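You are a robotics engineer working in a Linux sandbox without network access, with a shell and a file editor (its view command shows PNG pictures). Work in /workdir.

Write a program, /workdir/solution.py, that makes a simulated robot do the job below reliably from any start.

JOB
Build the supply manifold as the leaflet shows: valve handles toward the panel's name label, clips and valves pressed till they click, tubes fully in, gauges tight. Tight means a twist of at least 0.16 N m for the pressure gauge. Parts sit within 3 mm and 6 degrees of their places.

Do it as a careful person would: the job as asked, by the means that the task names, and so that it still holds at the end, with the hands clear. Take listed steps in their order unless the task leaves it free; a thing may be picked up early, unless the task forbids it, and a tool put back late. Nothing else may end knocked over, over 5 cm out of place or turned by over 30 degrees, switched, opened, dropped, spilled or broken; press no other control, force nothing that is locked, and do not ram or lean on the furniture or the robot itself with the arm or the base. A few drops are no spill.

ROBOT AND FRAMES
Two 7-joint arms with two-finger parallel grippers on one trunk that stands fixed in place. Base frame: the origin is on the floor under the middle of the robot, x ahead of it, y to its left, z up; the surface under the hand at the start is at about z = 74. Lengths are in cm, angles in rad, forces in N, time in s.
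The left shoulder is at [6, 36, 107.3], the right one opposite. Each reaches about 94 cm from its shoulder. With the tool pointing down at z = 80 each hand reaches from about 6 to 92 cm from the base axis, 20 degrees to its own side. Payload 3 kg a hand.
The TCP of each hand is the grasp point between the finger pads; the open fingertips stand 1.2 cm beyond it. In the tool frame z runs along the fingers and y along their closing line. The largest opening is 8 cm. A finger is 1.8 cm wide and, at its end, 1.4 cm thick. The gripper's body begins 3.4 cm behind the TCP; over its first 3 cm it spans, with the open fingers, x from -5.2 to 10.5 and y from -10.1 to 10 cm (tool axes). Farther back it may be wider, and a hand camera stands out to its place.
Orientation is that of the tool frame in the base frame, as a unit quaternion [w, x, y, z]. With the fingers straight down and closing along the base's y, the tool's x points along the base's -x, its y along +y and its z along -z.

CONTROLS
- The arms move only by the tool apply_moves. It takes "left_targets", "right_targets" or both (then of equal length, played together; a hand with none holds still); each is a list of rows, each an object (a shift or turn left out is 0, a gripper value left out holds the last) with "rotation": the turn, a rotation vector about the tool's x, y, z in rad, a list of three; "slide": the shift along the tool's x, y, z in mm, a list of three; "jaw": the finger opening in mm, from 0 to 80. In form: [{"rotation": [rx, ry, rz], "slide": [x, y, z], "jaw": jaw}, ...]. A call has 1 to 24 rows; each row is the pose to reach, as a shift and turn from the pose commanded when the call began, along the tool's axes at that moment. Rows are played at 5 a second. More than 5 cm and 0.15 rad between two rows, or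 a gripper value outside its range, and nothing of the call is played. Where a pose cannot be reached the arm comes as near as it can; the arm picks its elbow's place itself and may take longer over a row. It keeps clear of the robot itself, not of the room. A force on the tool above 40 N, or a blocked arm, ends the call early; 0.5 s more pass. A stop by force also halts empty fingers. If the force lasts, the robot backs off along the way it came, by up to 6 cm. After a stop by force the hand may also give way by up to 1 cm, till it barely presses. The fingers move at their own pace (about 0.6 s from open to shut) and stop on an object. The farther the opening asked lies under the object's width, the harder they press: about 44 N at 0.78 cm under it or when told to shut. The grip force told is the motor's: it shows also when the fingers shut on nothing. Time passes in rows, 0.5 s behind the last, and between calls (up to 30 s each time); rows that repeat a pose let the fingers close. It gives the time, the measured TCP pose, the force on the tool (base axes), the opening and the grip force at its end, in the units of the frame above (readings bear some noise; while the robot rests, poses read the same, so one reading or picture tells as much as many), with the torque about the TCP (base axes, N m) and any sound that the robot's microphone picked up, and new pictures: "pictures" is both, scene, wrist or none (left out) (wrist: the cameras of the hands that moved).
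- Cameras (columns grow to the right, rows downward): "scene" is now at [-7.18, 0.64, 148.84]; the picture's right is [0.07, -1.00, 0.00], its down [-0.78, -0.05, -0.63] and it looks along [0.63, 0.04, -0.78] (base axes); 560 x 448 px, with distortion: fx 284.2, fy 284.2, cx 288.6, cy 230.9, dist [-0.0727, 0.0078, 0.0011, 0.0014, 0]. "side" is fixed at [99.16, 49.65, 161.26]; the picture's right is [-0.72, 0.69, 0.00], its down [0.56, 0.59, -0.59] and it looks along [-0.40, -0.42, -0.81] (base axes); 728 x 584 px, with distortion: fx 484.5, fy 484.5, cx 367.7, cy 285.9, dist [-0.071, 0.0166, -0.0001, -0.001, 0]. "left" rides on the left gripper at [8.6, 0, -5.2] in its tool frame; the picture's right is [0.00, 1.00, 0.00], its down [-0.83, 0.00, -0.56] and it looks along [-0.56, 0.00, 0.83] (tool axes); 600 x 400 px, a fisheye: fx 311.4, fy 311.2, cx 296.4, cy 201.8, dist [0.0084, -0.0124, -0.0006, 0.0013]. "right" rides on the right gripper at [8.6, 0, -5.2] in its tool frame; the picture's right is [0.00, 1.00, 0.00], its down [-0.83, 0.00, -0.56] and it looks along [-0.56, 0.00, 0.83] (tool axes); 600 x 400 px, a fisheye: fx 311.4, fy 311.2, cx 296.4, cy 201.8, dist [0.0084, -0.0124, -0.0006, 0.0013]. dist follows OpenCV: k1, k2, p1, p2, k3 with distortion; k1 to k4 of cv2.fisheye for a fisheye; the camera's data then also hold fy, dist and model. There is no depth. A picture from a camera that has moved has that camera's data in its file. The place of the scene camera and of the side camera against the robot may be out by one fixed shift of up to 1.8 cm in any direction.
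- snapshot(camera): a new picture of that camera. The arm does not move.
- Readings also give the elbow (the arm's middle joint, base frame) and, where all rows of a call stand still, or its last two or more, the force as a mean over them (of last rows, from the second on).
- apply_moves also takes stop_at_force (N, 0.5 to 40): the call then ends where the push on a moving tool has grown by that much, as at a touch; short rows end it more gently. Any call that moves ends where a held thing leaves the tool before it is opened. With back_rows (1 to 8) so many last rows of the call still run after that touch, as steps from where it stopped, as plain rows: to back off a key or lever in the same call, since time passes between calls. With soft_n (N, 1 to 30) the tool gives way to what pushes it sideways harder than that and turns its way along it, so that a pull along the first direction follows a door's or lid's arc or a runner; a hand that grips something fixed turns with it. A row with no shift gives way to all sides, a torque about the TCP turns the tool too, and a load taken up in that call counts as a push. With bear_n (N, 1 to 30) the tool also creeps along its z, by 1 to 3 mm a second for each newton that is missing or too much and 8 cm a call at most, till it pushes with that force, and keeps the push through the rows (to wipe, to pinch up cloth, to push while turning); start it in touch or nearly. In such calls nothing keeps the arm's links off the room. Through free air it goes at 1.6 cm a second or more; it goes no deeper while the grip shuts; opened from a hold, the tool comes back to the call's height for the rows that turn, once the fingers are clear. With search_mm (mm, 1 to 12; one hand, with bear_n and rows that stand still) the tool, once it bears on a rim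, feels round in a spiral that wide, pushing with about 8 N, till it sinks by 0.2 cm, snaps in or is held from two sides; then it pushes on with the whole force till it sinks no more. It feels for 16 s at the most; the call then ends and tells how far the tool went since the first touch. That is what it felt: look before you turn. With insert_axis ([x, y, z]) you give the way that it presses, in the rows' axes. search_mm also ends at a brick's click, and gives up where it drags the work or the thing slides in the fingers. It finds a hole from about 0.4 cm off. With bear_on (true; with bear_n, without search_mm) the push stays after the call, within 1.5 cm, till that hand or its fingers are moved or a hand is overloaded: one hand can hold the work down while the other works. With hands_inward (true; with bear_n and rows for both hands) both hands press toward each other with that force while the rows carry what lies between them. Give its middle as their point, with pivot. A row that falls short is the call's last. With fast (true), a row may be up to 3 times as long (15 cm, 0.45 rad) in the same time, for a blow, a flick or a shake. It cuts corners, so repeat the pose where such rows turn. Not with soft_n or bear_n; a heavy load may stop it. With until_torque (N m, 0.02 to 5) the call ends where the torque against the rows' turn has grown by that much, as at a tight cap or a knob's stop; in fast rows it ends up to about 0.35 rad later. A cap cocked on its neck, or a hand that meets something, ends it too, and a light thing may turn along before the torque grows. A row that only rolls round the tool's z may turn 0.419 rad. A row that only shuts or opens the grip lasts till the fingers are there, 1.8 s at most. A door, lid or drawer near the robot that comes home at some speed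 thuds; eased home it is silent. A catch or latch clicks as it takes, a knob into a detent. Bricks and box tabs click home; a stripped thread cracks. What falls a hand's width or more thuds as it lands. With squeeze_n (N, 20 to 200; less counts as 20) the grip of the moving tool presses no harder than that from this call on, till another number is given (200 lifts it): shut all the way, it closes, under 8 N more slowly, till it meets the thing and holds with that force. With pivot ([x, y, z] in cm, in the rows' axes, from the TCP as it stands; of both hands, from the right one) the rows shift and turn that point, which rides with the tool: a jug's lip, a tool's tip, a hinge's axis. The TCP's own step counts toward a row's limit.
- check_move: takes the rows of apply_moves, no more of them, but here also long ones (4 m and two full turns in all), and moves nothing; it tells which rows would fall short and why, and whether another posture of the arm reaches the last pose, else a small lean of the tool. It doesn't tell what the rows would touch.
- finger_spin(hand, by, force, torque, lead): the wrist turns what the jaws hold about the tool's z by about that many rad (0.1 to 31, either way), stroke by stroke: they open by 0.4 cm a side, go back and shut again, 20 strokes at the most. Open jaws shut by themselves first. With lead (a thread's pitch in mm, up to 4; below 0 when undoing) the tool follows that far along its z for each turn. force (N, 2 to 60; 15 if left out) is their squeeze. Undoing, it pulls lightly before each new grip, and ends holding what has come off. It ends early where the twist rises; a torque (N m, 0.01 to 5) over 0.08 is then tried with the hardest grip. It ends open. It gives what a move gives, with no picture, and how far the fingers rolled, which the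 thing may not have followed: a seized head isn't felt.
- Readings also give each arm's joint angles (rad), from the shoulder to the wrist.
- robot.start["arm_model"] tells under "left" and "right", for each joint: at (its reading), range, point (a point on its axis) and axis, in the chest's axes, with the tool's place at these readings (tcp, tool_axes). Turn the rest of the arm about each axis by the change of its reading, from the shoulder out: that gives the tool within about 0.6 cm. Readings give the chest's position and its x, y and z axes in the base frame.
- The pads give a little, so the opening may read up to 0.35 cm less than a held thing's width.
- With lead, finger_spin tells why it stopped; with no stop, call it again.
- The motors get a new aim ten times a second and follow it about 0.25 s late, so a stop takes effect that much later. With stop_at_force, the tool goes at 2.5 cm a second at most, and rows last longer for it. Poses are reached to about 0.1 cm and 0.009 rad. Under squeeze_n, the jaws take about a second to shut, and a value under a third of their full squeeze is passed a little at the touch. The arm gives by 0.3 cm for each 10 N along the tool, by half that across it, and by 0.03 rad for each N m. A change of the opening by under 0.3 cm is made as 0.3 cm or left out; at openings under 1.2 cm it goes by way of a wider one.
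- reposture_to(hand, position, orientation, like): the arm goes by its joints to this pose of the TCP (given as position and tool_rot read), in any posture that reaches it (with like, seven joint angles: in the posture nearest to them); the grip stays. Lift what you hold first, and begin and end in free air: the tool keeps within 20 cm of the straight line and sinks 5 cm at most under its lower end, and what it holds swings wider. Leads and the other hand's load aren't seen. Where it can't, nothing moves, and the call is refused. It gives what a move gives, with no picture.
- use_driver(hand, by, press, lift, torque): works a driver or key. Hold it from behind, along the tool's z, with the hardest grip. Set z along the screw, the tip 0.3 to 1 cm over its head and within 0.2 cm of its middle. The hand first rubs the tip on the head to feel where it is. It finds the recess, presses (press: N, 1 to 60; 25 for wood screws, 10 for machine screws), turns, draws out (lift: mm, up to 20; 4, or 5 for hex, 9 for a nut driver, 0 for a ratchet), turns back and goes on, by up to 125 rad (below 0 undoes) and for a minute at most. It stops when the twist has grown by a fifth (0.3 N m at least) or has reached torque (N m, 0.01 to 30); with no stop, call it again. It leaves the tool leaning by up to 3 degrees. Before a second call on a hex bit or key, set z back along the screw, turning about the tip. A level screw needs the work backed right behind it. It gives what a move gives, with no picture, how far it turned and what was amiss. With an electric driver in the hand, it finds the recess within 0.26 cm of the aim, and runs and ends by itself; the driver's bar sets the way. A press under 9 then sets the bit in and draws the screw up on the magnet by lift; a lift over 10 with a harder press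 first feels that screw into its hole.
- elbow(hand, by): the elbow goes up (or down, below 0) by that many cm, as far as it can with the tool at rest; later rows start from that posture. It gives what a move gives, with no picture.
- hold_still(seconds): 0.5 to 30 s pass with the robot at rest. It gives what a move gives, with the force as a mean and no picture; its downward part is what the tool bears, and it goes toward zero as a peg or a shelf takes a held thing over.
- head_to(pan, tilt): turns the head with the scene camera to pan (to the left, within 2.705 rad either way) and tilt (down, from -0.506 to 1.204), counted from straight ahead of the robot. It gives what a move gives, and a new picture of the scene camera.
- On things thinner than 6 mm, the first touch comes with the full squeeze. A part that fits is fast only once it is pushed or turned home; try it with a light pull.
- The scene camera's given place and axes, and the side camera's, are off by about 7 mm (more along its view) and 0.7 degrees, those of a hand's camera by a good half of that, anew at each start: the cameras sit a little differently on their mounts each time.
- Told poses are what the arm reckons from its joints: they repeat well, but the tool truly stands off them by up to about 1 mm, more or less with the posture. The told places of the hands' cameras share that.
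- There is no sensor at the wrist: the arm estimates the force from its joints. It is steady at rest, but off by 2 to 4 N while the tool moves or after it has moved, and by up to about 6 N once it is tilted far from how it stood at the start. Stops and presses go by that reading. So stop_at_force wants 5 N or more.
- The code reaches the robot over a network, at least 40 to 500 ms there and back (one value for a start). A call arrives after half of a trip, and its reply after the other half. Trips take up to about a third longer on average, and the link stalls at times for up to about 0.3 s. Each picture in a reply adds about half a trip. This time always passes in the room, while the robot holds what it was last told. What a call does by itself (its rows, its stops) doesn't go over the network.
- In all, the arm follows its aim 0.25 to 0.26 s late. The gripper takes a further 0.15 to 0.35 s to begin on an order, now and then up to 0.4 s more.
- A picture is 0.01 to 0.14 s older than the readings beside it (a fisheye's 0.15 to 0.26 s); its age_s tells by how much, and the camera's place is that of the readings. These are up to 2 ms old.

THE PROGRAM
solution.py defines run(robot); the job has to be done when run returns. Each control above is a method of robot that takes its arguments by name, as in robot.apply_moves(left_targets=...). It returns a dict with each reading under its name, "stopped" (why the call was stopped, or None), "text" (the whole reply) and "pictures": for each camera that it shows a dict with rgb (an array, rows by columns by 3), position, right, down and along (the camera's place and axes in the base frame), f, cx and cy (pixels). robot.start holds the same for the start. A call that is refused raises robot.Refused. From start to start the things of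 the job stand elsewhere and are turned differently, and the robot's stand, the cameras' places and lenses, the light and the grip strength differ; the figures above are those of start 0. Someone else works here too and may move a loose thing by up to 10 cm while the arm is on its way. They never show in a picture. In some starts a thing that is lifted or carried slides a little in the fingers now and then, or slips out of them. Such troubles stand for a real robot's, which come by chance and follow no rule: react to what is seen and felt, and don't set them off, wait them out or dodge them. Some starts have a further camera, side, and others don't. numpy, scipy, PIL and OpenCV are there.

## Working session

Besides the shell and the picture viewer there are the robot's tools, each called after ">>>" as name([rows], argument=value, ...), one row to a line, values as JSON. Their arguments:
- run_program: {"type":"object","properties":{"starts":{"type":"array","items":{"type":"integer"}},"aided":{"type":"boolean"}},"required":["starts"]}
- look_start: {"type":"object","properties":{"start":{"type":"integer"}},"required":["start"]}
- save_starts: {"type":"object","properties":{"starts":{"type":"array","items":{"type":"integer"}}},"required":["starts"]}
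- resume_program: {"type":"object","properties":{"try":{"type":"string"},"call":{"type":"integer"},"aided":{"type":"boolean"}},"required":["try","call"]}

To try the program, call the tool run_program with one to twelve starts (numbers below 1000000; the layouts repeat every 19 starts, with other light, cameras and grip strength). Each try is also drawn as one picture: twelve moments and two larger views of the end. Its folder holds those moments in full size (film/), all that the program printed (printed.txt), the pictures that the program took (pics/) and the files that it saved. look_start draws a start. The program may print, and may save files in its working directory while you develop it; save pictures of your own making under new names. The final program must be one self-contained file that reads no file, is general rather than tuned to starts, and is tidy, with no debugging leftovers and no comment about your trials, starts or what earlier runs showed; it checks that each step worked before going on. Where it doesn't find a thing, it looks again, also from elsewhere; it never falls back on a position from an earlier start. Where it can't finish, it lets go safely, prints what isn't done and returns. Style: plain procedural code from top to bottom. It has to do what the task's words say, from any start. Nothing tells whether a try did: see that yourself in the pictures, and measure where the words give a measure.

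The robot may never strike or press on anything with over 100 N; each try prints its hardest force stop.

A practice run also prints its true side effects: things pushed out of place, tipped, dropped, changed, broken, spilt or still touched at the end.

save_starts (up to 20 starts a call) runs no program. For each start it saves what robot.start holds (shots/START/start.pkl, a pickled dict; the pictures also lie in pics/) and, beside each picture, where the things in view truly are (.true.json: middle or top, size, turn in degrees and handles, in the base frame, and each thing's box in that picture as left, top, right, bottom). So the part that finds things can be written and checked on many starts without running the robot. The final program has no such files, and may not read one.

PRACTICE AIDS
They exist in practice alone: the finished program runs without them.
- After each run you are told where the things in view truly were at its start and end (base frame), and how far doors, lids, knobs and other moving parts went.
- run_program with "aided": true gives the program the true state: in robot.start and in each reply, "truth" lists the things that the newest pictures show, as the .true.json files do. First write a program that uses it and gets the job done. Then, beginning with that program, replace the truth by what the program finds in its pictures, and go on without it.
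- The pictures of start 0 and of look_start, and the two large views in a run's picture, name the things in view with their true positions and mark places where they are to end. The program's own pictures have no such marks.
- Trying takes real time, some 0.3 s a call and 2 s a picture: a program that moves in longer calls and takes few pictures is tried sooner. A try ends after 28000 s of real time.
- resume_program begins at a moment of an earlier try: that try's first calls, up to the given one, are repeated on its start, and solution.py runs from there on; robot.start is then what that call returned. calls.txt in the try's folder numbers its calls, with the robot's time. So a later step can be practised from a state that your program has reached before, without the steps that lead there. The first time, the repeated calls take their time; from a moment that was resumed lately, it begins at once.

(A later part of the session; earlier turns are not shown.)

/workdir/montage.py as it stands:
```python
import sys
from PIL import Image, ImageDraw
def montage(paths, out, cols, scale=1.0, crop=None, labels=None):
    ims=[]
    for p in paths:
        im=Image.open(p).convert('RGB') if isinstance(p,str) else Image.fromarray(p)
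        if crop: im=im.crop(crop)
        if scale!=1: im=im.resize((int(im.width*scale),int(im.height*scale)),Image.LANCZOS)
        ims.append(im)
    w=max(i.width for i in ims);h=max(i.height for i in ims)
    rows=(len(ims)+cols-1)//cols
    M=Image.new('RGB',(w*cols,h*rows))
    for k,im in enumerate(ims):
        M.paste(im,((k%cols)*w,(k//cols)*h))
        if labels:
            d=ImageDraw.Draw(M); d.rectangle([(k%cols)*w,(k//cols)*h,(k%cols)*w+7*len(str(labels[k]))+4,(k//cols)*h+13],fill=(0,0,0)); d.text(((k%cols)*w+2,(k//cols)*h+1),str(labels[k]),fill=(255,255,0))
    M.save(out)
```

View /workdir/v/a.png

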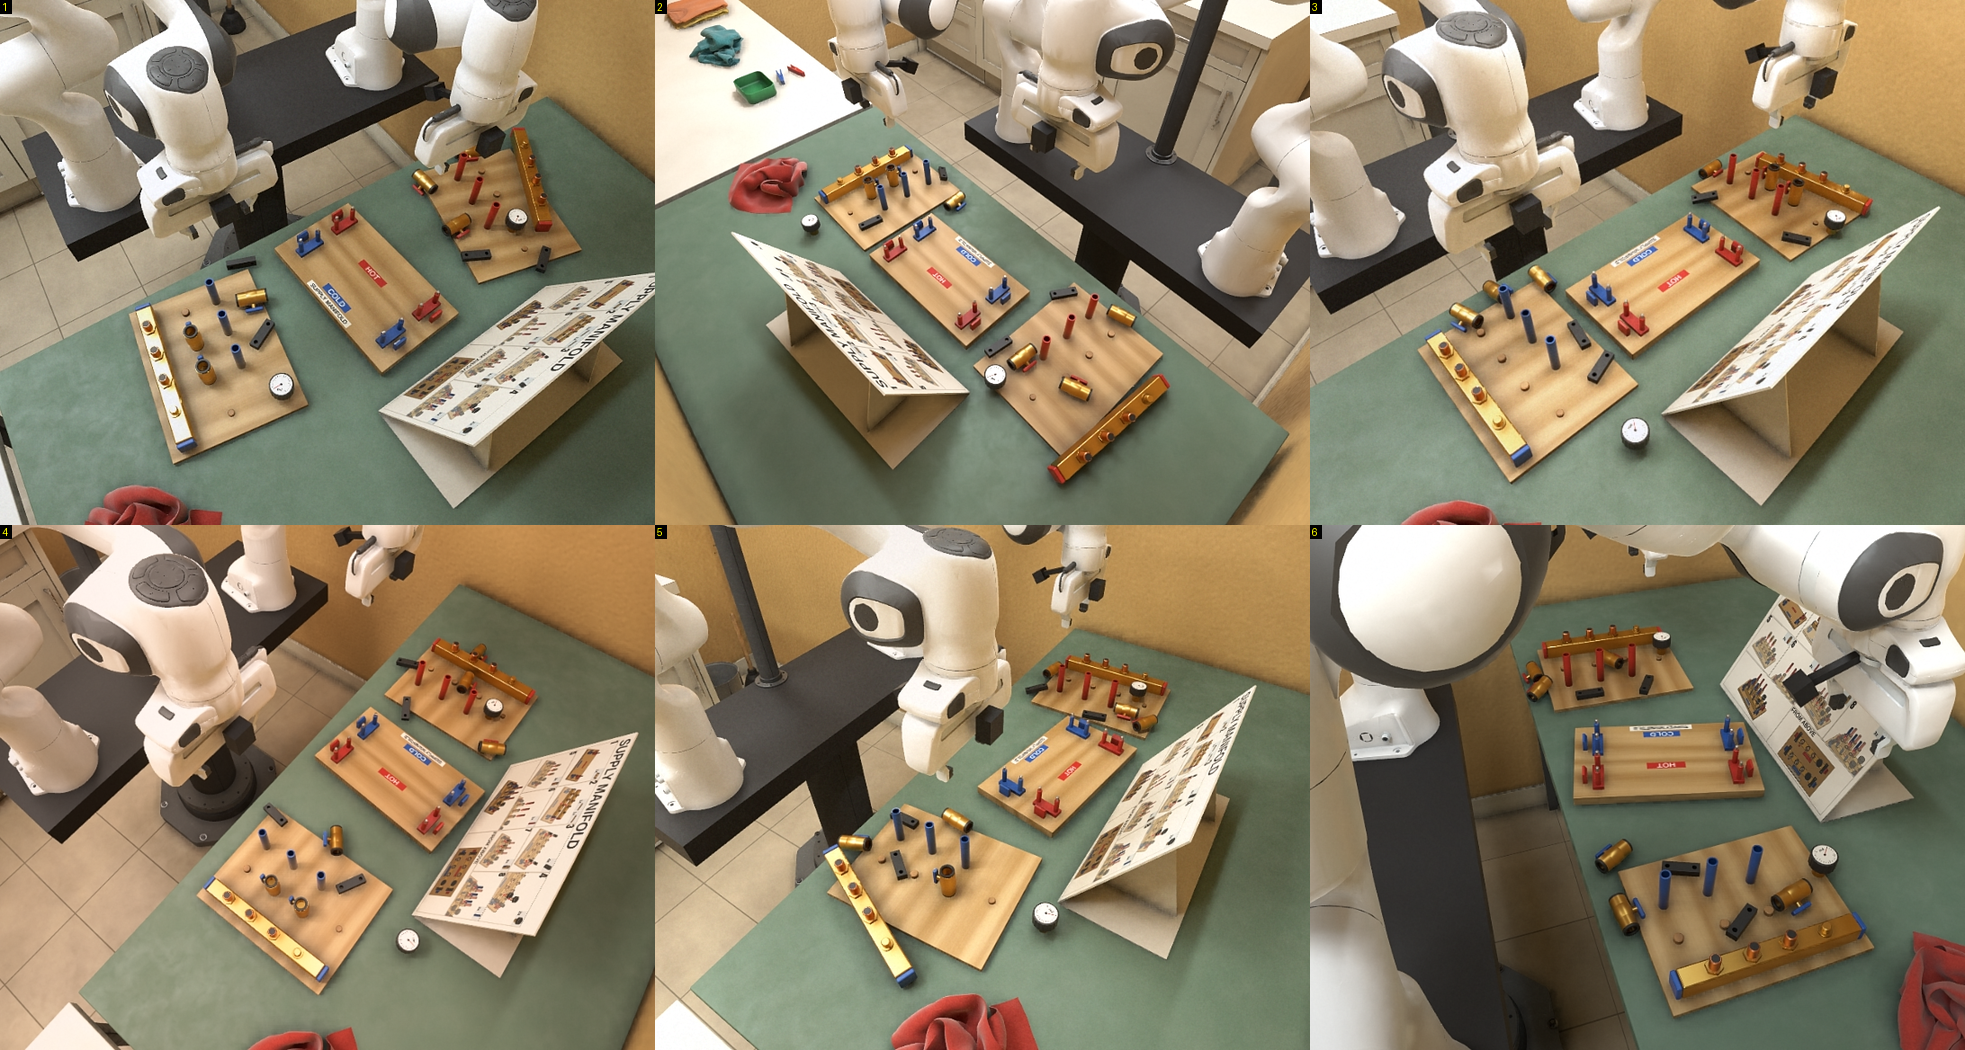

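View /workdir/v/b.png

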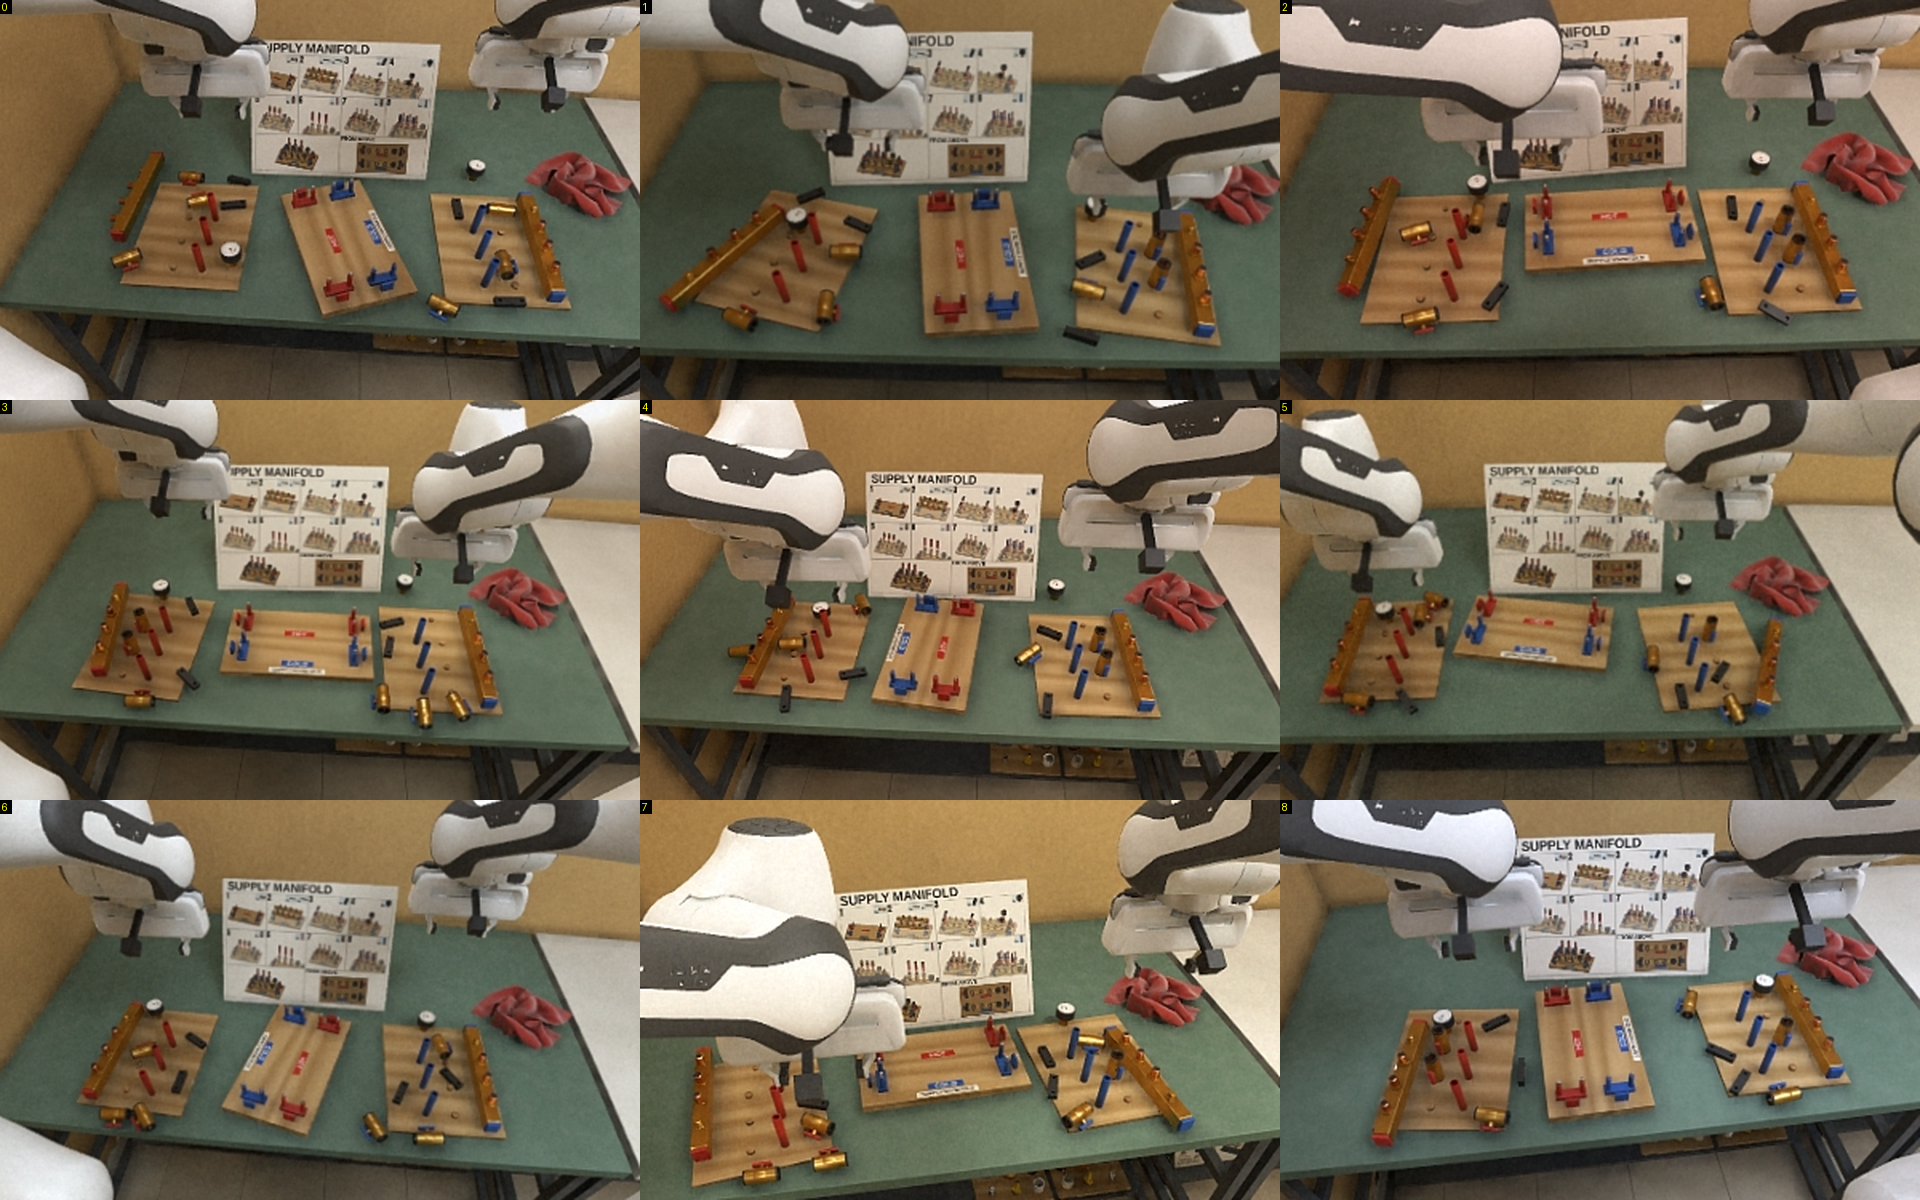

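```bash
cd /workdir; python3 -c "
from montage import *
montage([f'shots/{i}/pics/000_scene.png' for i in range(9,19)],'v/b.png',3,1.7,crop=(110,120,490,310),labels=range(9,19))
"
python3 - <<'EOF'
import json,os
for i in range(19):
    seen={}
    for c in ['scene','side','left','right']:
        for t in json.load(open(f'/workdir/shots/{i}/pics/000_{c}.true.json'))['things']:
            seen[(t['name'],tuple(t['centre']))]=t
    s=f'{i}: '
    for k in sorted(seen):
        t=seen[k]
        if 'tube' in t['name'] and t['tilt']==0: continue
        n=''.join(w[0] for w in t['name'].split())
        s+=f"{n}({t['centre'][0]:.0f},{t['centre'][1]:.0f},{t['centre'][2]},y{t['yaw']:.0f},t{t['tilt']}) "
    print(s)
EOF
```

```text
0: beh(57,-42,77.5,y0,t0) bhv(40,-20,75.2,y150,t90) bc(65,24,75.5,y-170,t0) bc(73,24,75.1,y155,t16) mp(56,-1,77.4,y20,t0) pg(49,21,77.0,y-16,t0) reh(67,48,75.5,y-3,t90) rhv(47,42,76.1,y-149,t90) rhv(66,32,76.2,y22,t90) rhv(73,36,75.4,y150,t90) 
1: beh(54,-43,77.5,y-8,t0) bhv(50,-23,76.1,y-19,t90) bc(64,20,75.5,y-27,t0) bc(72,30,75.5,y-147,t0) mp(57,-3,77.4,y5,t0) pg(63,31,77.0,y76,t0) reh(55,43,77.5,y148,t0) rhv(42,36,75.4,y-116,t90) rhv(44,22,75.8,y-87,t90) rhv(57,21,76.1,y1,t90) 
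2: beh(52,-46,77.5,y1,t0) bhv(41,-23,75.2,y99,t90) bc(41,14,75.5,y-120,t0) bc(60,14,75.5,y85,t0) mp(57,-7,77.4,y-87,t0) pg(66,20,77.0,y115,t0) reh(56,40,77.0,y176,t25) rhv(36,26,75.8,y-165,t90) rhv(55,31,76.1,y-159,t90) rhv(59,20,76.1,y88,t90) 
3: beh(57,-37,77.5,y0,t0) bhv(42,-31,76.1,y-72,t90) bc(46,26,75.3,y144,t15) bc(68,30,75.5,y120,t0) mp(58,3,77.4,y-90,t0) pg(72,38,77.0,y85,t0) reh(60,47,77.5,y8,t0) rhv(41,35,75.4,y16,t90) rhv(53,40,77.8,y-94,t0) rhv(60,40,77.8,y-94,t0) 
4: beh(66,-36,77.5,y0,t0) bhv(66,-14,76.0,y77,t103) bc(52,36,75.3,y-82,t13) bc(60,23,75.4,y27,t15) mp(68,7,77.4,y173,t0) pg(76,34,77.0,y-125,t0) reh(68,44,77.5,y-2,t0) rhv(65,50,75.6,y26,t78) rhv(68,39,76.1,y7,t90) rhv(81,26,76.1,y117,t90) 
5: beh(56,-41,77.5,y-23,t7) bhv(45,-31,75.6,y132,t78) bc(49,33,75.3,y129,t14) bc(66,30,75.5,y103,t0) mp(68,8,77.4,y-99,t0) pg(72,43,77.0,y104,t0) reh(64,49,77.5,y2,t0) rhv(48,43,75.7,y172,t89) rhv(73,35,76.1,y-84,t90) rhv(78,33,76.1,y152,t90) 
6: beh(52,-32,77.5,y0,t0) bhv(59,-25,76.1,y-76,t90) bc(44,34,75.5,y-92,t0) bc(56,33,75.5,y148,t0) mp(52,10,77.4,y166,t0) pg(64,45,77.0,y33,t0) reh(52,51,77.5,y-2,t0) rhv(34,39,75.5,y156,t79) rhv(34,45,75.2,y-173,t90) rhv(52,44,76.1,y30,t90) 
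7: beh(62,-52,77.5,y-171,t0) bhv(53,-36,76.1,y-150,t90) bc(64,13,75.5,y-18,t0) bc(76,19,75.5,y87,t0) mp(72,-13,77.4,y-88,t0) pg(90,15,76.1,y-8,t180) reh(68,34,77.5,y-171,t0) rhv(50,21,75.4,y8,t90) rhv(51,9,75.4,y2,t90) rhv(58,12,76.1,y148,t90) 
8: beh(57,-52,77.5,y0,t0) bhv(41,-41,75.4,y-3,t90) bc(52,6,74.9,y86,t90) bc(66,11,75.5,y27,t0) mp(57,-7,77.4,y1,t0) pg(66,22,77.0,y-102,t0) reh(53,29,77.5,y-9,t0) rhv(42,12,76.1,y163,t90) rhv(52,22,77.8,y-97,t0) rhv(60,22,77.8,y-97,t0) 
9: beh(67,-52,77.5,y0,t0) bhv(50,-46,75.6,y-124,t102) bc(65,9,75.5,y162,t0) bc(75,7,75.0,y88,t34) mp(68,-12,77.4,y-89,t0) pg(81,16,77.0,y155,t0) reh(69,29,77.5,y-1,t0) rhv(52,16,75.2,y173,t90) rhv(65,22,77.8,y-91,t0) rhv(75,23,76.2,y161,t90) 
10: beh(57,-42,77.5,y0,t0) bhv(61,-25,76.1,y-57,t90) bc(53,18,75.3,y126,t17) bc(73,31,74.6,y9,t0) mp(56,2,77.4,y173,t0) pg(67,27,77.0,y83,t0) reh(56,40,77.5,y2,t0) rhv(62,33,76.3,y122,t90) rhv(63,46,75.2,y82,t90) rhv(64,18,75.8,y-101,t90) 
11: beh(57,-43,77.5,y3,t0) bhv(41,-37,75.4,y-16,t90) bc(43,22,75.5,y126,t0) bc(62,36,75.5,y23,t0) mp(57,1,77.4,y-14,t0) pg(71,34,77.0,y26,t0) reh(60,44,77.5,y5,t0) rhv(50,18,75.8,y-69,t90) rhv(55,35,76.3,y167,t90) rhv(70,26,76.1,y-132,t90) 
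12: beh(62,-37,77.5,y0,t0) bhv(46,-29,75.8,y168,t82) bc(55,22,74.6,y103,t0) bc(65,30,75.5,y-89,t0) mp(62,-1,77.4,y179,t0) pg(84,34,76.1,y-140,t180) reh(61,48,77.5,y1,t0) rhv(49,31,76.1,y168,t90) rhv(58,38,76.1,y-112,t90) rhv(71,40,76.2,y-77,t93) 
13: beh(63,-40,77.5,y161,t0) bhv(55,-32,77.8,y-88,t0) bc(51,35,75.1,y148,t14) bc(64,23,75.3,y-71,t25) mp(66,8,77.4,y179,t0) pg(85,15,76.1,y18,t180) reh(74,48,77.5,y-4,t0) rhv(69,37,76.3,y-114,t90) rhv(77,32,76.1,y-30,t90) rhv(84,39,75.5,y-1,t80) 
14: beh(62,-52,77.5,y0,t0) bhv(65,-32,76.1,y36,t90) bc(61,8,75.5,y-129,t0) bc(75,10,75.5,y-12,t0) mp(62,-7,77.4,y4,t0) pg(48,8,77.0,y142,t0) reh(60,29,77.5,y2,t0) rhv(45,21,76.1,y-101,t90) rhv(56,22,77.8,y-88,t0) rhv(69,12,76.1,y151,t90) 
15: beh(53,-48,77.5,y1,t0) bhv(37,-42,75.4,y-4,t90) bc(46,20,75.5,y-145,t0) bc(61,28,75.5,y1,t0) mp(51,-13,77.4,y175,t0) pg(63,19,77.0,y12,t0) reh(53,37,77.5,y-9,t0) rhv(37,22,76.1,y-160,t90) rhv(40,32,76.3,y-55,t90) rhv(68,26,75.4,y176,t90) 
16: beh(56,-35,77.5,y172,t0) bhv(56,-27,76.1,y-132,t90) bc(50,28,74.6,y79,t0) bc(69,30,75.5,y75,t0) mp(66,10,77.4,y-92,t0) pg(76,45,77.0,y62,t0) reh(60,54,77.4,y172,t14) rhv(47,38,76.1,y-102,t90) rhv(68,46,76.1,y-86,t90) rhv(76,38,76.1,y174,t90) 
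17: beh(46,-40,77.5,y-3,t0) bhv(31,-24,75.4,y-9,t90) bc(43,29,75.5,y102,t0) bc(57,30,75.5,y-59,t0) mp(49,3,77.4,y-89,t0) pg(59,36,77.0,y-78,t0) reh(48,46,77.5,y175,t0) rhv(34,37,76.1,y64,t90) rhv(48,42,76.3,y179,t90) rhv(48,53,75.4,y-83,t90) 
18: beh(56,-40,77.5,y-2,t0) bhv(41,-19,75.4,y-27,t90) bc(42,30,74.9,y-178,t90) bc(69,23,75.5,y-84,t0) mp(56,-1,77.4,y-8,t0) pg(70,33,77.0,y-94,t0) reh(57,47,77.3,y-12,t12) rhv(54,38,76.3,y-75,t90) rhv(55,24,76.1,y-50,t90) rhv(62,35,77.8,y-94,t0) 
```

View /workdir/v/b.png

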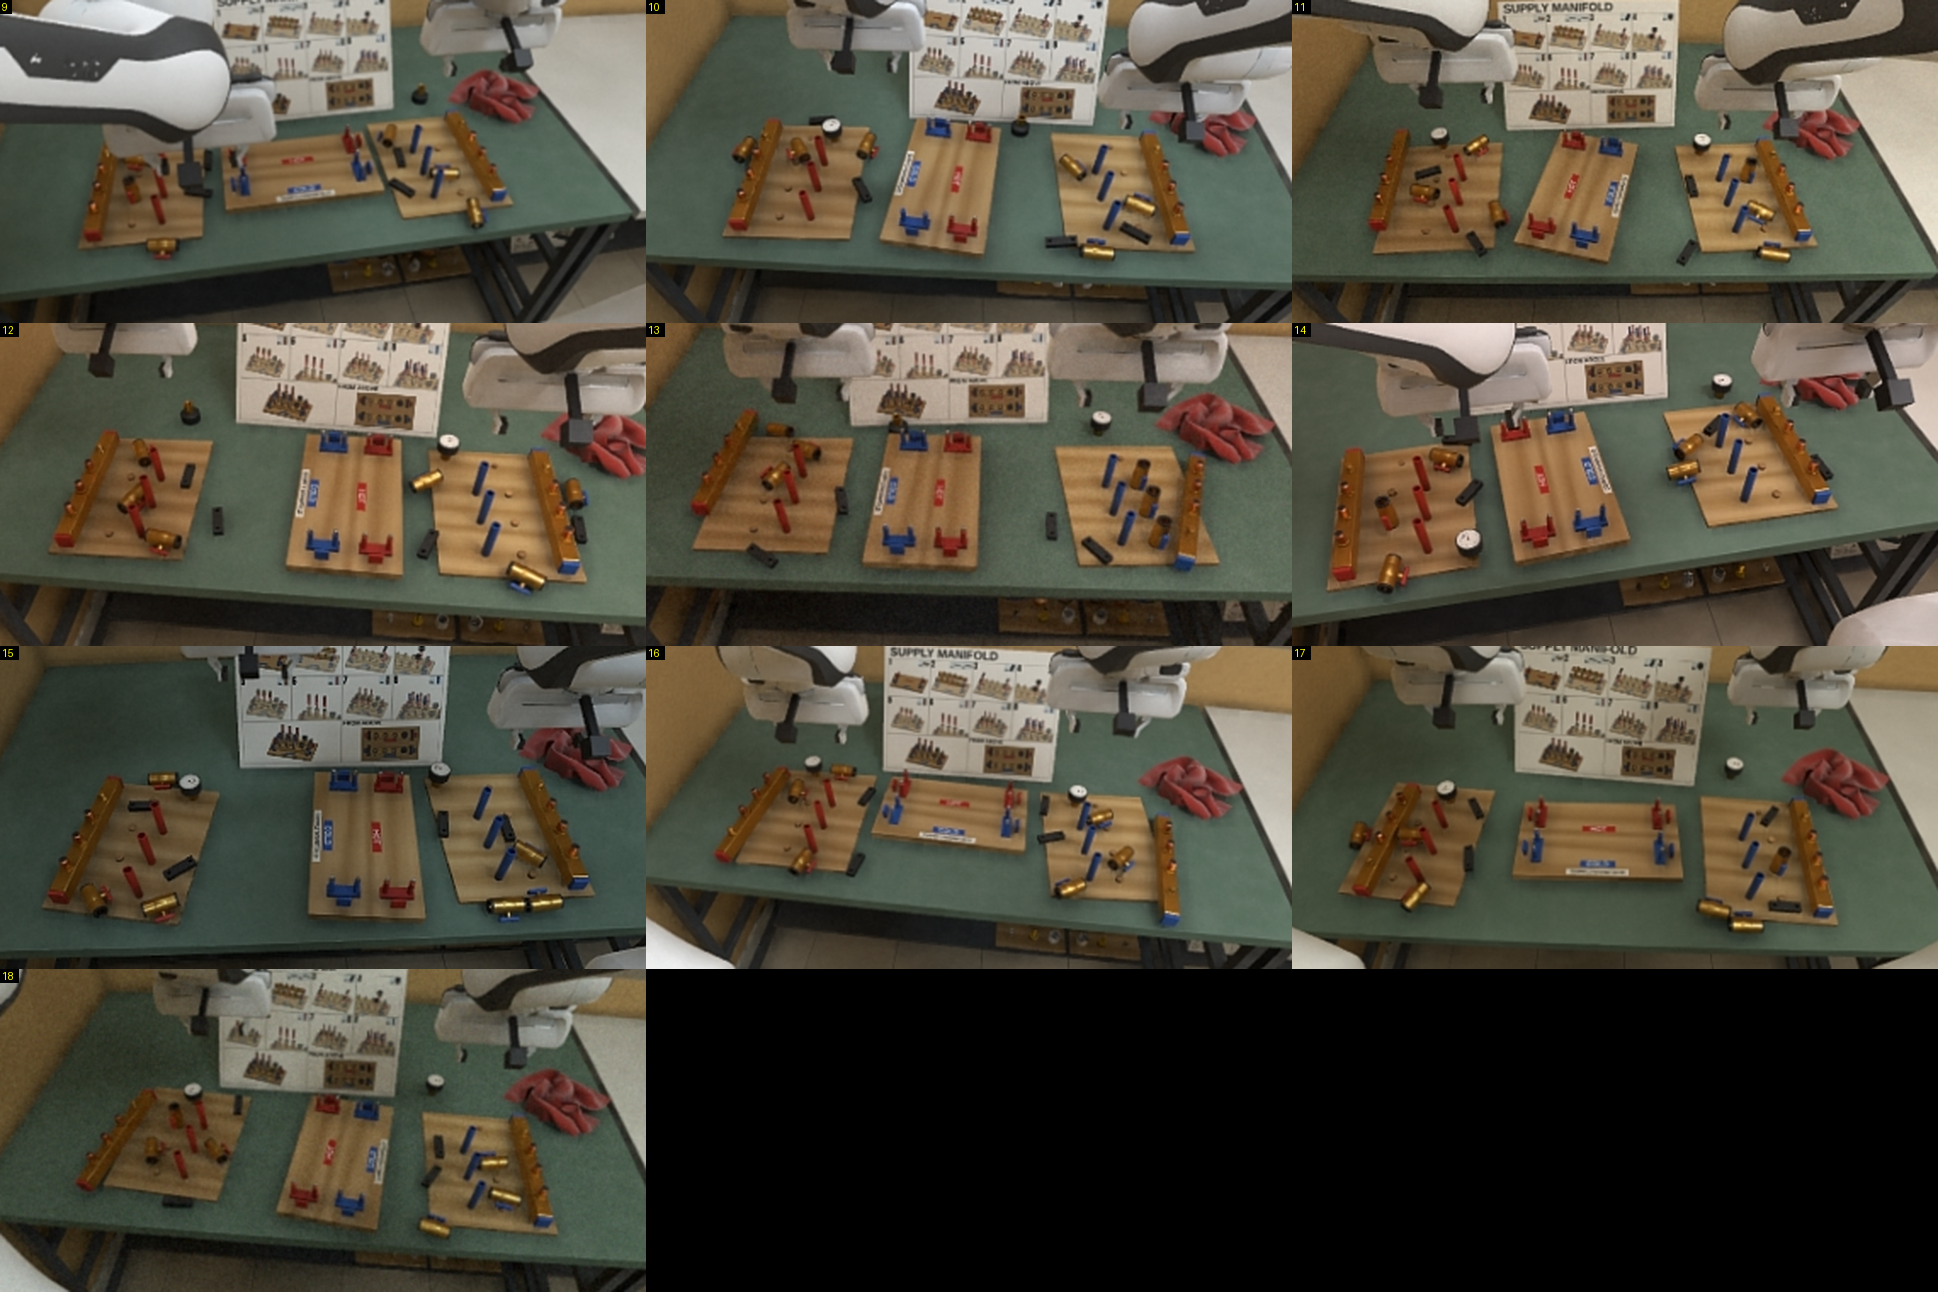

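>>> look_start(start=4)

```text
clock: 0.0
left_position: [48.94, 23.82, 105.11]
left_tool_rot: [0.0, 0.0, 1.0, -0.001]
left_wrist_force: [0.0, -0.1, 0.0]
left_wrist_torque: [0.02, -0.01, 0.0]
left_opening: 8.0
left_gripper_force: 0.0
left_joint angles: [0.119, -0.284, 0.152, 2.431, 0.052, 0.991, 0.236]
left_elbow: [4.81, 34.89, 139.89]
right_position: [53.18, -22.91, 109.07]
right_tool_rot: [0.0, 0.001, 1.0, 0.0]
right_wrist_force: [0.0, -0.1, 0.0]
right_wrist_torque: [0.0, 0.03, -0.02]
right_opening: 8.0
right_gripper_force: 0.2
right_joint angles: [0.176, -0.188, 0.089, 2.231, 0.019, 1.1, 0.257]
right_elbow: [8.0, -34.9, 139.9]
chest position: [0.0, 0.0, 107.3]
chest axes: [[1.0, 0.0, 0.0], [0.0, 1.0, 0.0], [0.0, 0.0, 1.0]]
head pan, tilt: [0.063, 0.801]
pictures: runs/002_start4/pics/000_scene.png, runs/002_start4/pics/000_right.png, runs/002_start4/pics/000_left.png, runs/002_start4/pics/000_side.png
```

```bash
cd /workdir; cat > base.py <<'EOF'
import time, math
import numpy as np, cv2
from scipy.spatial.transform import Rotation as Rot, Slerp

CAM_POS = np.array([8.6, 0.0, -5.2])
class S: pass
st = S()

def quat_R(q):
    return Rot.from_quat([q[1], q[2], q[3], q[0]]).as_matrix()
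def R_quat(R):
    q = Rot.from_matrix(R).as_quat()
    return [float(q[3]), float(q[0]), float(q[1]), float(q[2])]
def Rz(a): return Rot.from_rotvec([0,0,a]).as_matrix()
def Ry(a): return Rot.from_rotvec([0,a,0]).as_matrix()
def Rx(a): return Rot.from_rotvec([a,0,0]).as_matrix()
DOWN = np.diag([-1.0, 1.0, -1.0])

def init(robot):
    st.robot = robot
    st.r = robot.start
    st.cmd = {h: pose(h) for h in ('left','right')}
def pose(h):
    return np.array(st.r[h+'_position'], float), quat_R(st.r[h+'_tool_rot'])
def move(h, p, R, jaw=None, step=4.0, astep=0.13, pictures=None, hold=0, **kw):
    p=np.array(p,float)
    while True:
        p0, R0 = st.cmd[h]
        rv = Rot.from_matrix(R0.T @ R).as_rotvec()
        d = R0.T @ (p - p0)
        n = max(1, int(math.ceil(max(np.linalg.norm(d)/step, np.linalg.norm(rv)/astep))))
        m = min(n, 24-hold)
        rows = []
        for i in range(1, m+1):
            row = {'rotation': list(map(float, rv*i/n)), 'slide': list(map(float, d*10*i/n))}
            if jaw is not None: row['jaw'] = float(jaw)
            rows.append(row)
        if m==n: rows += [rows[-1]]*hold
        a = dict(kw); a[h+'_targets'] = rows
        if pictures and m == n: a['pictures'] = pictures
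        st.r = st.robot.apply_moves(**a)
        if st.r['stopped']:
            st.cmd[h] = pose(h)
            print('STOPPED', st.r['stopped'])
            return st.r
        st.cmd[h] = (p0 + R0 @ d*m/n, R0 @ Rot.from_rotvec(rv*m/n).as_matrix())
        if m == n: return st.r
EOF
cat > e1.py <<'EOF'
def run(robot):
    init(robot)
    move('left',[50,40,110],DOWN)
    # camera looks 34 deg ahead with the tool down
    r=move('right',[62,-2,103],DOWN@Ry(0),pictures='wrist',hold=2)
    print(r['text'])
    r=move('right',[68,-2,100],Ry(-0.35)@DOWN,pictures='both',hold=2)
    print(r['text'])
    r=move('right',[70,-2,90],Ry(-0.35)@DOWN,pictures='both',hold=2)
    print(r['text'])
    print(r.keys())
EOF
cat base.py e1.py > solution.py
```

```text
(no output)
```

>>> run_program(starts=[3])

```text
start 3: the program ran to its end; ended at 8 s after 4 calls; force stops 0; side effects: none; picture: runs/003_start3/film.png
truly, at the start (base frame, cm): manifold panel middle [58.1, 3.0, 77.4], turned -90.0 degrees; red ended header middle [59.7, 47.3, 77.5], turned 8.0 degrees; red tube middle [46.2, 34.7, 78.6], turned -94.0 degrees; red tube middle [53.2, 34.2, 78.6], turned -94.0 degrees; red tube middle [60.2, 33.7, 78.6], turned -94.0 degrees; blue ended header middle [57.0, -36.8, 77.5], turned 0.0 degrees; blue tube middle [46.5, -24.0, 78.6], turned -90.0 degrees; blue tube middle [53.5, -24.0, 78.6], turned -90.0 degrees; blue tube middle [60.5, -24.0, 78.6], turned -90.0 degrees; red handled valve middle [40.7, 34.7, 75.4], turned 16.0 degrees; red handled valve middle [53.0, 40.2, 77.8], turned -94.0 degrees; red handled valve middle [60.0, 39.7, 77.8], turned -94.0 degrees; pressure gauge middle [71.7, 38.1, 77.0], turned 85.0 degrees; bracket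 clip middle [46.5, 26.0, 75.3], turned 144.0 degrees; bracket clip middle [68.5, 30.1, 75.5], turned 120.0 degrees; blue handled valve middle [42.4, -30.8, 76.1], turned -72.0 degrees
truly, at the end (base frame, cm): manifold panel middle [58.1, 3.0, 77.4], turned -90.0 degrees; red ended header middle [59.7, 47.3, 77.5], turned 8.0 degrees; red tube middle [46.2, 34.7, 78.6], turned -94.0 degrees; red tube middle [53.2, 34.2, 78.6], turned -94.0 degrees; red tube middle [60.2, 33.7, 78.6], turned -94.0 degrees; blue ended header middle [57.0, -36.8, 77.5], turned 0.0 degrees; blue tube middle [46.5, -24.0, 78.6], turned -90.0 degrees; blue tube middle [53.5, -24.0, 78.6], turned -90.0 degrees; blue tube middle [60.5, -24.0, 78.6], turned -90.0 degrees; red handled valve middle [40.7, 34.7, 75.4], turned 16.0 degrees; red handled valve middle [53.0, 40.2, 77.8], turned -94.0 degrees; red handled valve middle [60.0, 39.7, 77.8], turned -94.0 degrees; pressure gauge middle [71.7, 38.1, 77.0], turned 85.0 degrees; bracket clip middle [46.5, 26.0, 75.3], turned 144.0 degrees; bracket clip middle [68.5, 30.1, 75.5], turned 120.0 degrees; blue handled valve middle [42.4, -30.8, 76.1], turned -72.0 degrees
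.58, 134.0]
right joints allow a turn about the tool's z of: [1.571, -4.712]
chest position: [0.02, -0.01, 107.31]
chest axes: [[1.0, 0.0001, 0.0], [-0.0001, 1.0, 0.0], [0.0, 0.0, 1.0]]
head pan, tilt: [0.051, 0.871]
clock: 6.0
left_position: [49.97, 39.95, 110.0]
left_tool_rot: [0.001, -0.002, 1.0, -0.001]
left_wrist_force: [-0.3, 1.4, 0.8]
left_mean force: [-0.47, 1.47, 0.78]
left_wrist_torque: [-0.1, -0.02, 0.04]
left_opening: 8.0
left_gripper_force: 0.1
left_joint angles: [-0.04, -0.344, -0.045, 2.361, -0.016, 1.122, -0.073]
left_elbow: [3.1, 36.28, 139.82]
right_position: [67.98, -2.0, 100.04]
right_tool_rot: [0.174, 0.001, 0.985, 0.002]
right_wrist_force: [0.8, 2.5, 0.9]
right_mean force: [1.0, 1.94, 1.24]
right_wrist_torque: [-0.37, 0.05, -0.16]
right_opening: 8.0
right_gripper_force: 0.1
right_joint angles: [0.436, 0.415, 0.098, 1.778, -0.339, 0.67, 0.759]
right_elbow: [23.99, -26.69, 132.89]
right joints allow a turn about the tool's z of: [1.396, -4.712]
chest position: [0.02, -0.02, 107.31]
chest axes: [[1.0, 0.0, 0.0], [0.0, 1.0, 0.0], [0.0, 0.0, 1.0]]
head pan, tilt: [0.051, 0.871]
clock: 7.9
left_position: [49.96, 39.96, 110.0]
left_tool_rot: [0.001, -0.002, 1.0, -0.001]
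left_wrist_force: [-0.4, 0.7, 0.6]
left_mean force: [-0.57, 0.83, 0.46]
left_wrist_torque: [0.0, 0.01, 0.04]
left_opening: 8.0
left_gripper_force: 0.0
left_joint angles: [-0.04, -0.344, -0.045, 2.361, -0.016, 1.122, -0.073]
left_elbow: [3.1, 36.28, 139.82]
right_position: [69.94, -1.97, 90.0]
right_tool_rot: [0.174, 0.001, 0.985, 0.002]
right_wrist_force: [1.8, 2.1, 3.7]
right_mean force: [2.05, 2.5, 2.99]
right_wrist_torque: [-0.27, 0.31, -0.11]
right_opening: 8.0
right_gripper_force: 0.0
right_joint angles: [0.454, 0.614, 0.051, 1.733, -0.393, 0.515, 0.81]
right_elbow: [28.31, -24.69, 128.41]
right joints allow a turn about the tool's z of: [2.094, -4.712]
chest position: [0.02, -0.02, 107.31]
chest axes: [[1.0, 0.0, 0.0], [0.0, 1.0, 0.0], [0.0, 0.0, 1.0]]
head pan, tilt: [0.051, 0.871]
dict_keys(['stopped', 'text', 'clock', 'left_position', 'left_tool_rot', 'left_wrist_force', 'left_mean force', 'left_wrist_torque', 'left_opening', 'left_gripper_force', 'left_joint angles', 'left_elbow', 'right_position', 'right_tool_rot', 'right_wrist_force', 'right_mean force', 'right_wrist_torque', 'right_opening', 'right_gripper_force', 'right_joint angles', 'right_elbow', "right joints allow a turn about the tool's z of", 'chest position', 'chest axes', 'head pan, tilt', 'pictures'])
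```

```bash
cd /workdir; ls -R runs/003_start3; cat runs/003_start3/calls.txt; python3 -c "
from PIL import Image
import glob
fs=sorted(glob.glob('runs/003_start3/pics/*right.png'));print(fs)
ims=[Image.open(f).rotate(180).resize((1200,800),Image.LANCZOS) for f in fs[-2:]]
M=Image.new('RGB',(1200,1600))
for i,im in enumerate(ims): M.paste(im,(0,800*i))
M.save('v/a.png')"
```

```text
runs/003_start3:
calls.txt
film
film.png
pics
printed.txt
solution.py

runs/003_start3/film:
00_0s.png
01_0s.png
02_6s.png
03_6s.png
04_6s.png
05_6s.png
06_8s.png
07_8s.png
08_8s.png
09_8s.png
10_8s.png
11_8s.png

runs/003_start3/pics:
000_left.json
000_left.png
000_right.json
000_right.png
000_scene.json
000_scene.png
000_side.json
000_side.png
002_right.json
002_right.png
003_right.json
003_right.png
003_scene.json
003_scene.png
004_right.json
004_right.png
004_scene.json
004_scene.png
1 1.9 s apply_moves
2 4.2 s apply_moves
3 6.0 s apply_moves
4 7.9 s apply_moves
['runs/003_start3/pics/000_right.png', 'runs/003_start3/pics/002_right.png', 'runs/003_start3/pics/003_right.png', 'runs/003_start3/pics/004_right.png']
```

View /workdir/v/a.png

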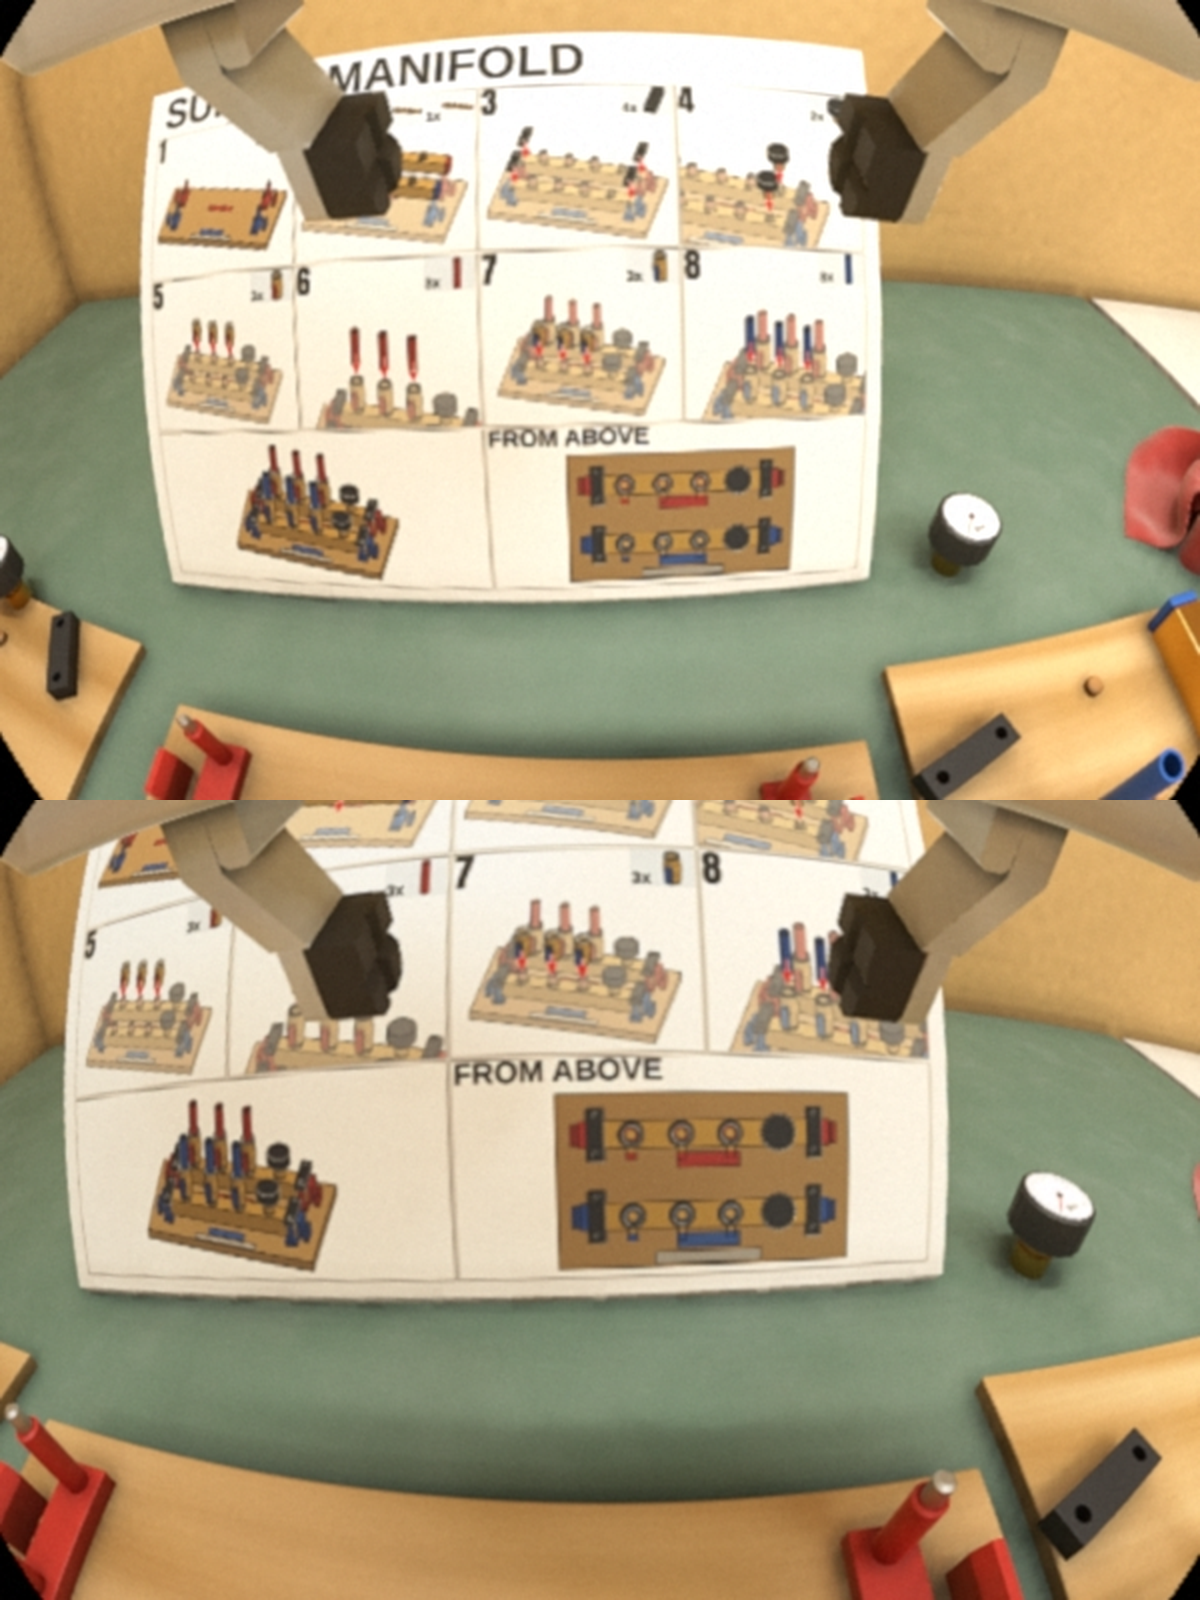

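View /workdir/runs/003_start3/film.png

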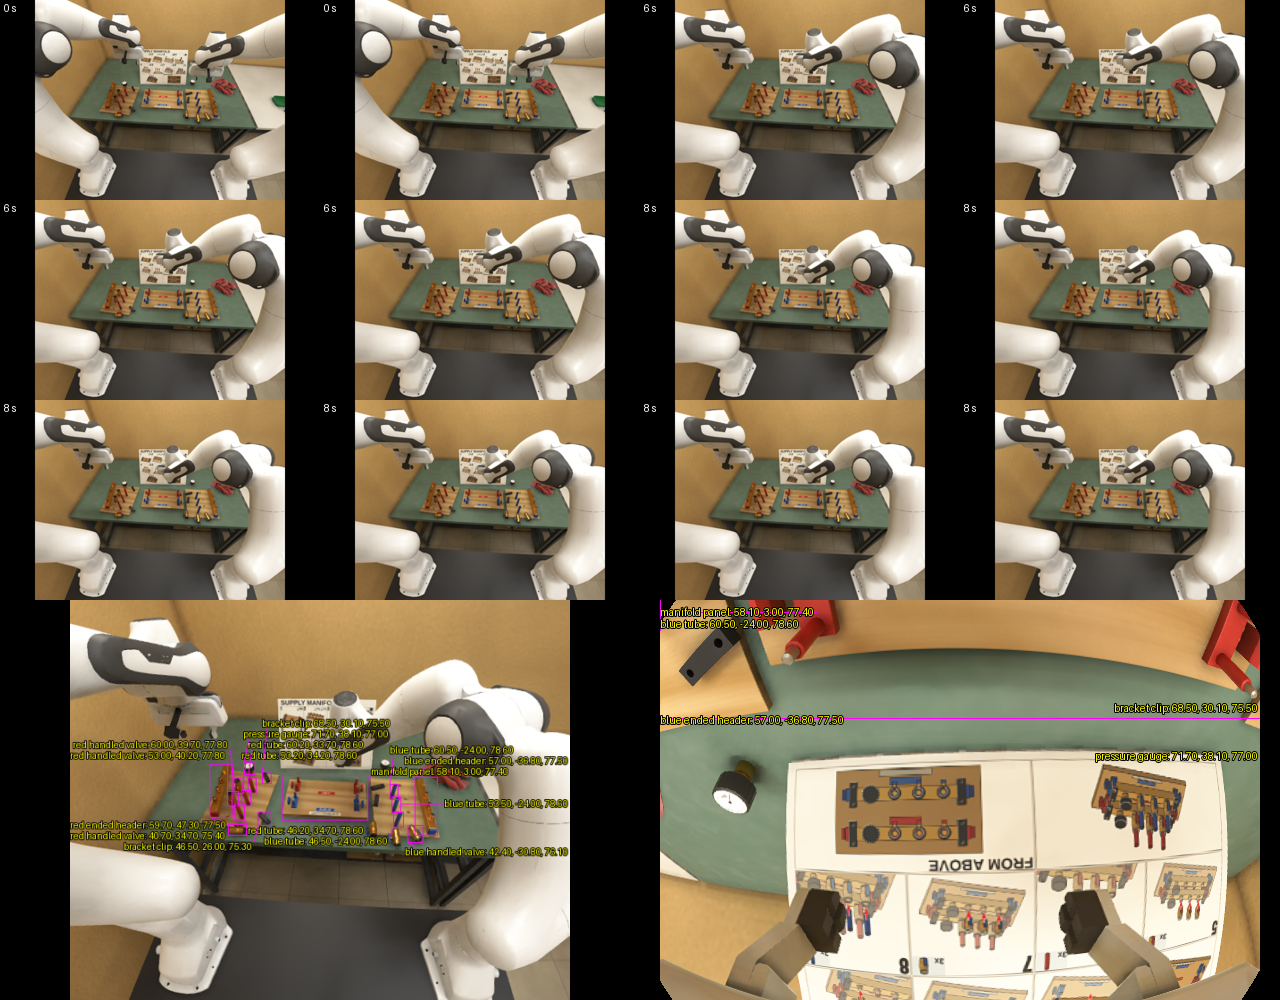

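```bash
cd /workdir; cat >> base.py <<'EOF'
CAM_R = np.array([[0,1,0],[-0.8265,0,-0.5630],[-0.5630,0,0.8265]]).T
def look(h, target, dist, az, tilt, pictures='wrist'):
    """camera looks at target; tilt = angle of view from vertical (0.598 -> tool straight down)"""
    R = Rz(az) @ Ry(0.598 - tilt) @ DOWN
    along = R @ CAM_R[:,2]
    p = np.array(target,float) - along*dist - R @ CAM_POS
    return move(h, p, R, pictures=pictures, hold=2)
def truth(name):
    return [t for t in st.robot.start['truth'] if name in t['name']]
EOF
cat > e1.py <<'EOF'
def up(h,z=100):
    p,R=st.cmd[h]; move(h,[p[0],p[1],max(z,p[2])],R)
def run(robot):
    init(robot)
    print(robot.start['truth'])
    move('left',[50,40,110],DOWN)
    move('right',[62,-2,108],DOWN)
    # leaflet
    for y in (-6,10):
        move('right',[72,y,104],Ry(-0.2)@DOWN,pictures='wrist',hold=2)
    move('right',[62,-2,108],DOWN)
    # panel
    for az in (0,-1.57,1.2):
        look('right',[58.1,3,77],32,az,0.0)
    for az,tilt in ((0,0.6),(0,0.0),(1.2,0.6),(-1.57,0.6),(-1.57,0.9)):
        up('right',92)
        look('right',[58.1,-9,78],20,az,tilt)
    up('right')
    for az,tilt in ((0,0.0),(0,0.6),(-1.57,0.6),(-1.57,0.1),(-1.57,0.9)):
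        look('right',[57,-37,78],24,az,tilt)
    look('right',[65,-37,78],19,-1.57,0.6)
    look('right',[48,-37,78],19,-1.57,0.6)
    up('right')
    for az,tilt in ((0,0.0),(0,0.6),(-1.57,0.6),(1.2,0.6)):
        look('right',[42,-27,76],19,az,tilt)
    up('right')
    move('right',[50,-40,110],DOWN)
    for az,tilt in ((0,0.0),(0,0.6),(1.57,0.6),(1.57,0.9),(-1.2,0.6)):
        look('left',[56,40,78],20,az,tilt)
    up('left')
    for az,tilt in ((0,0.0),(0,0.6),(1.57,0.6),(-1.2,0.6)):
        look('left',[71,35,76],19,az,tilt)
    up('left')
    for az,tilt in ((0,0.0),(0,0.6),(1.57,0.6),(-1.2,0.6)):
        look('left',[43,30,76],19,az,tilt)
    print(st.r['truth'])
EOF
cat base.py e1.py > solution.py
```

```text
(no output)
```

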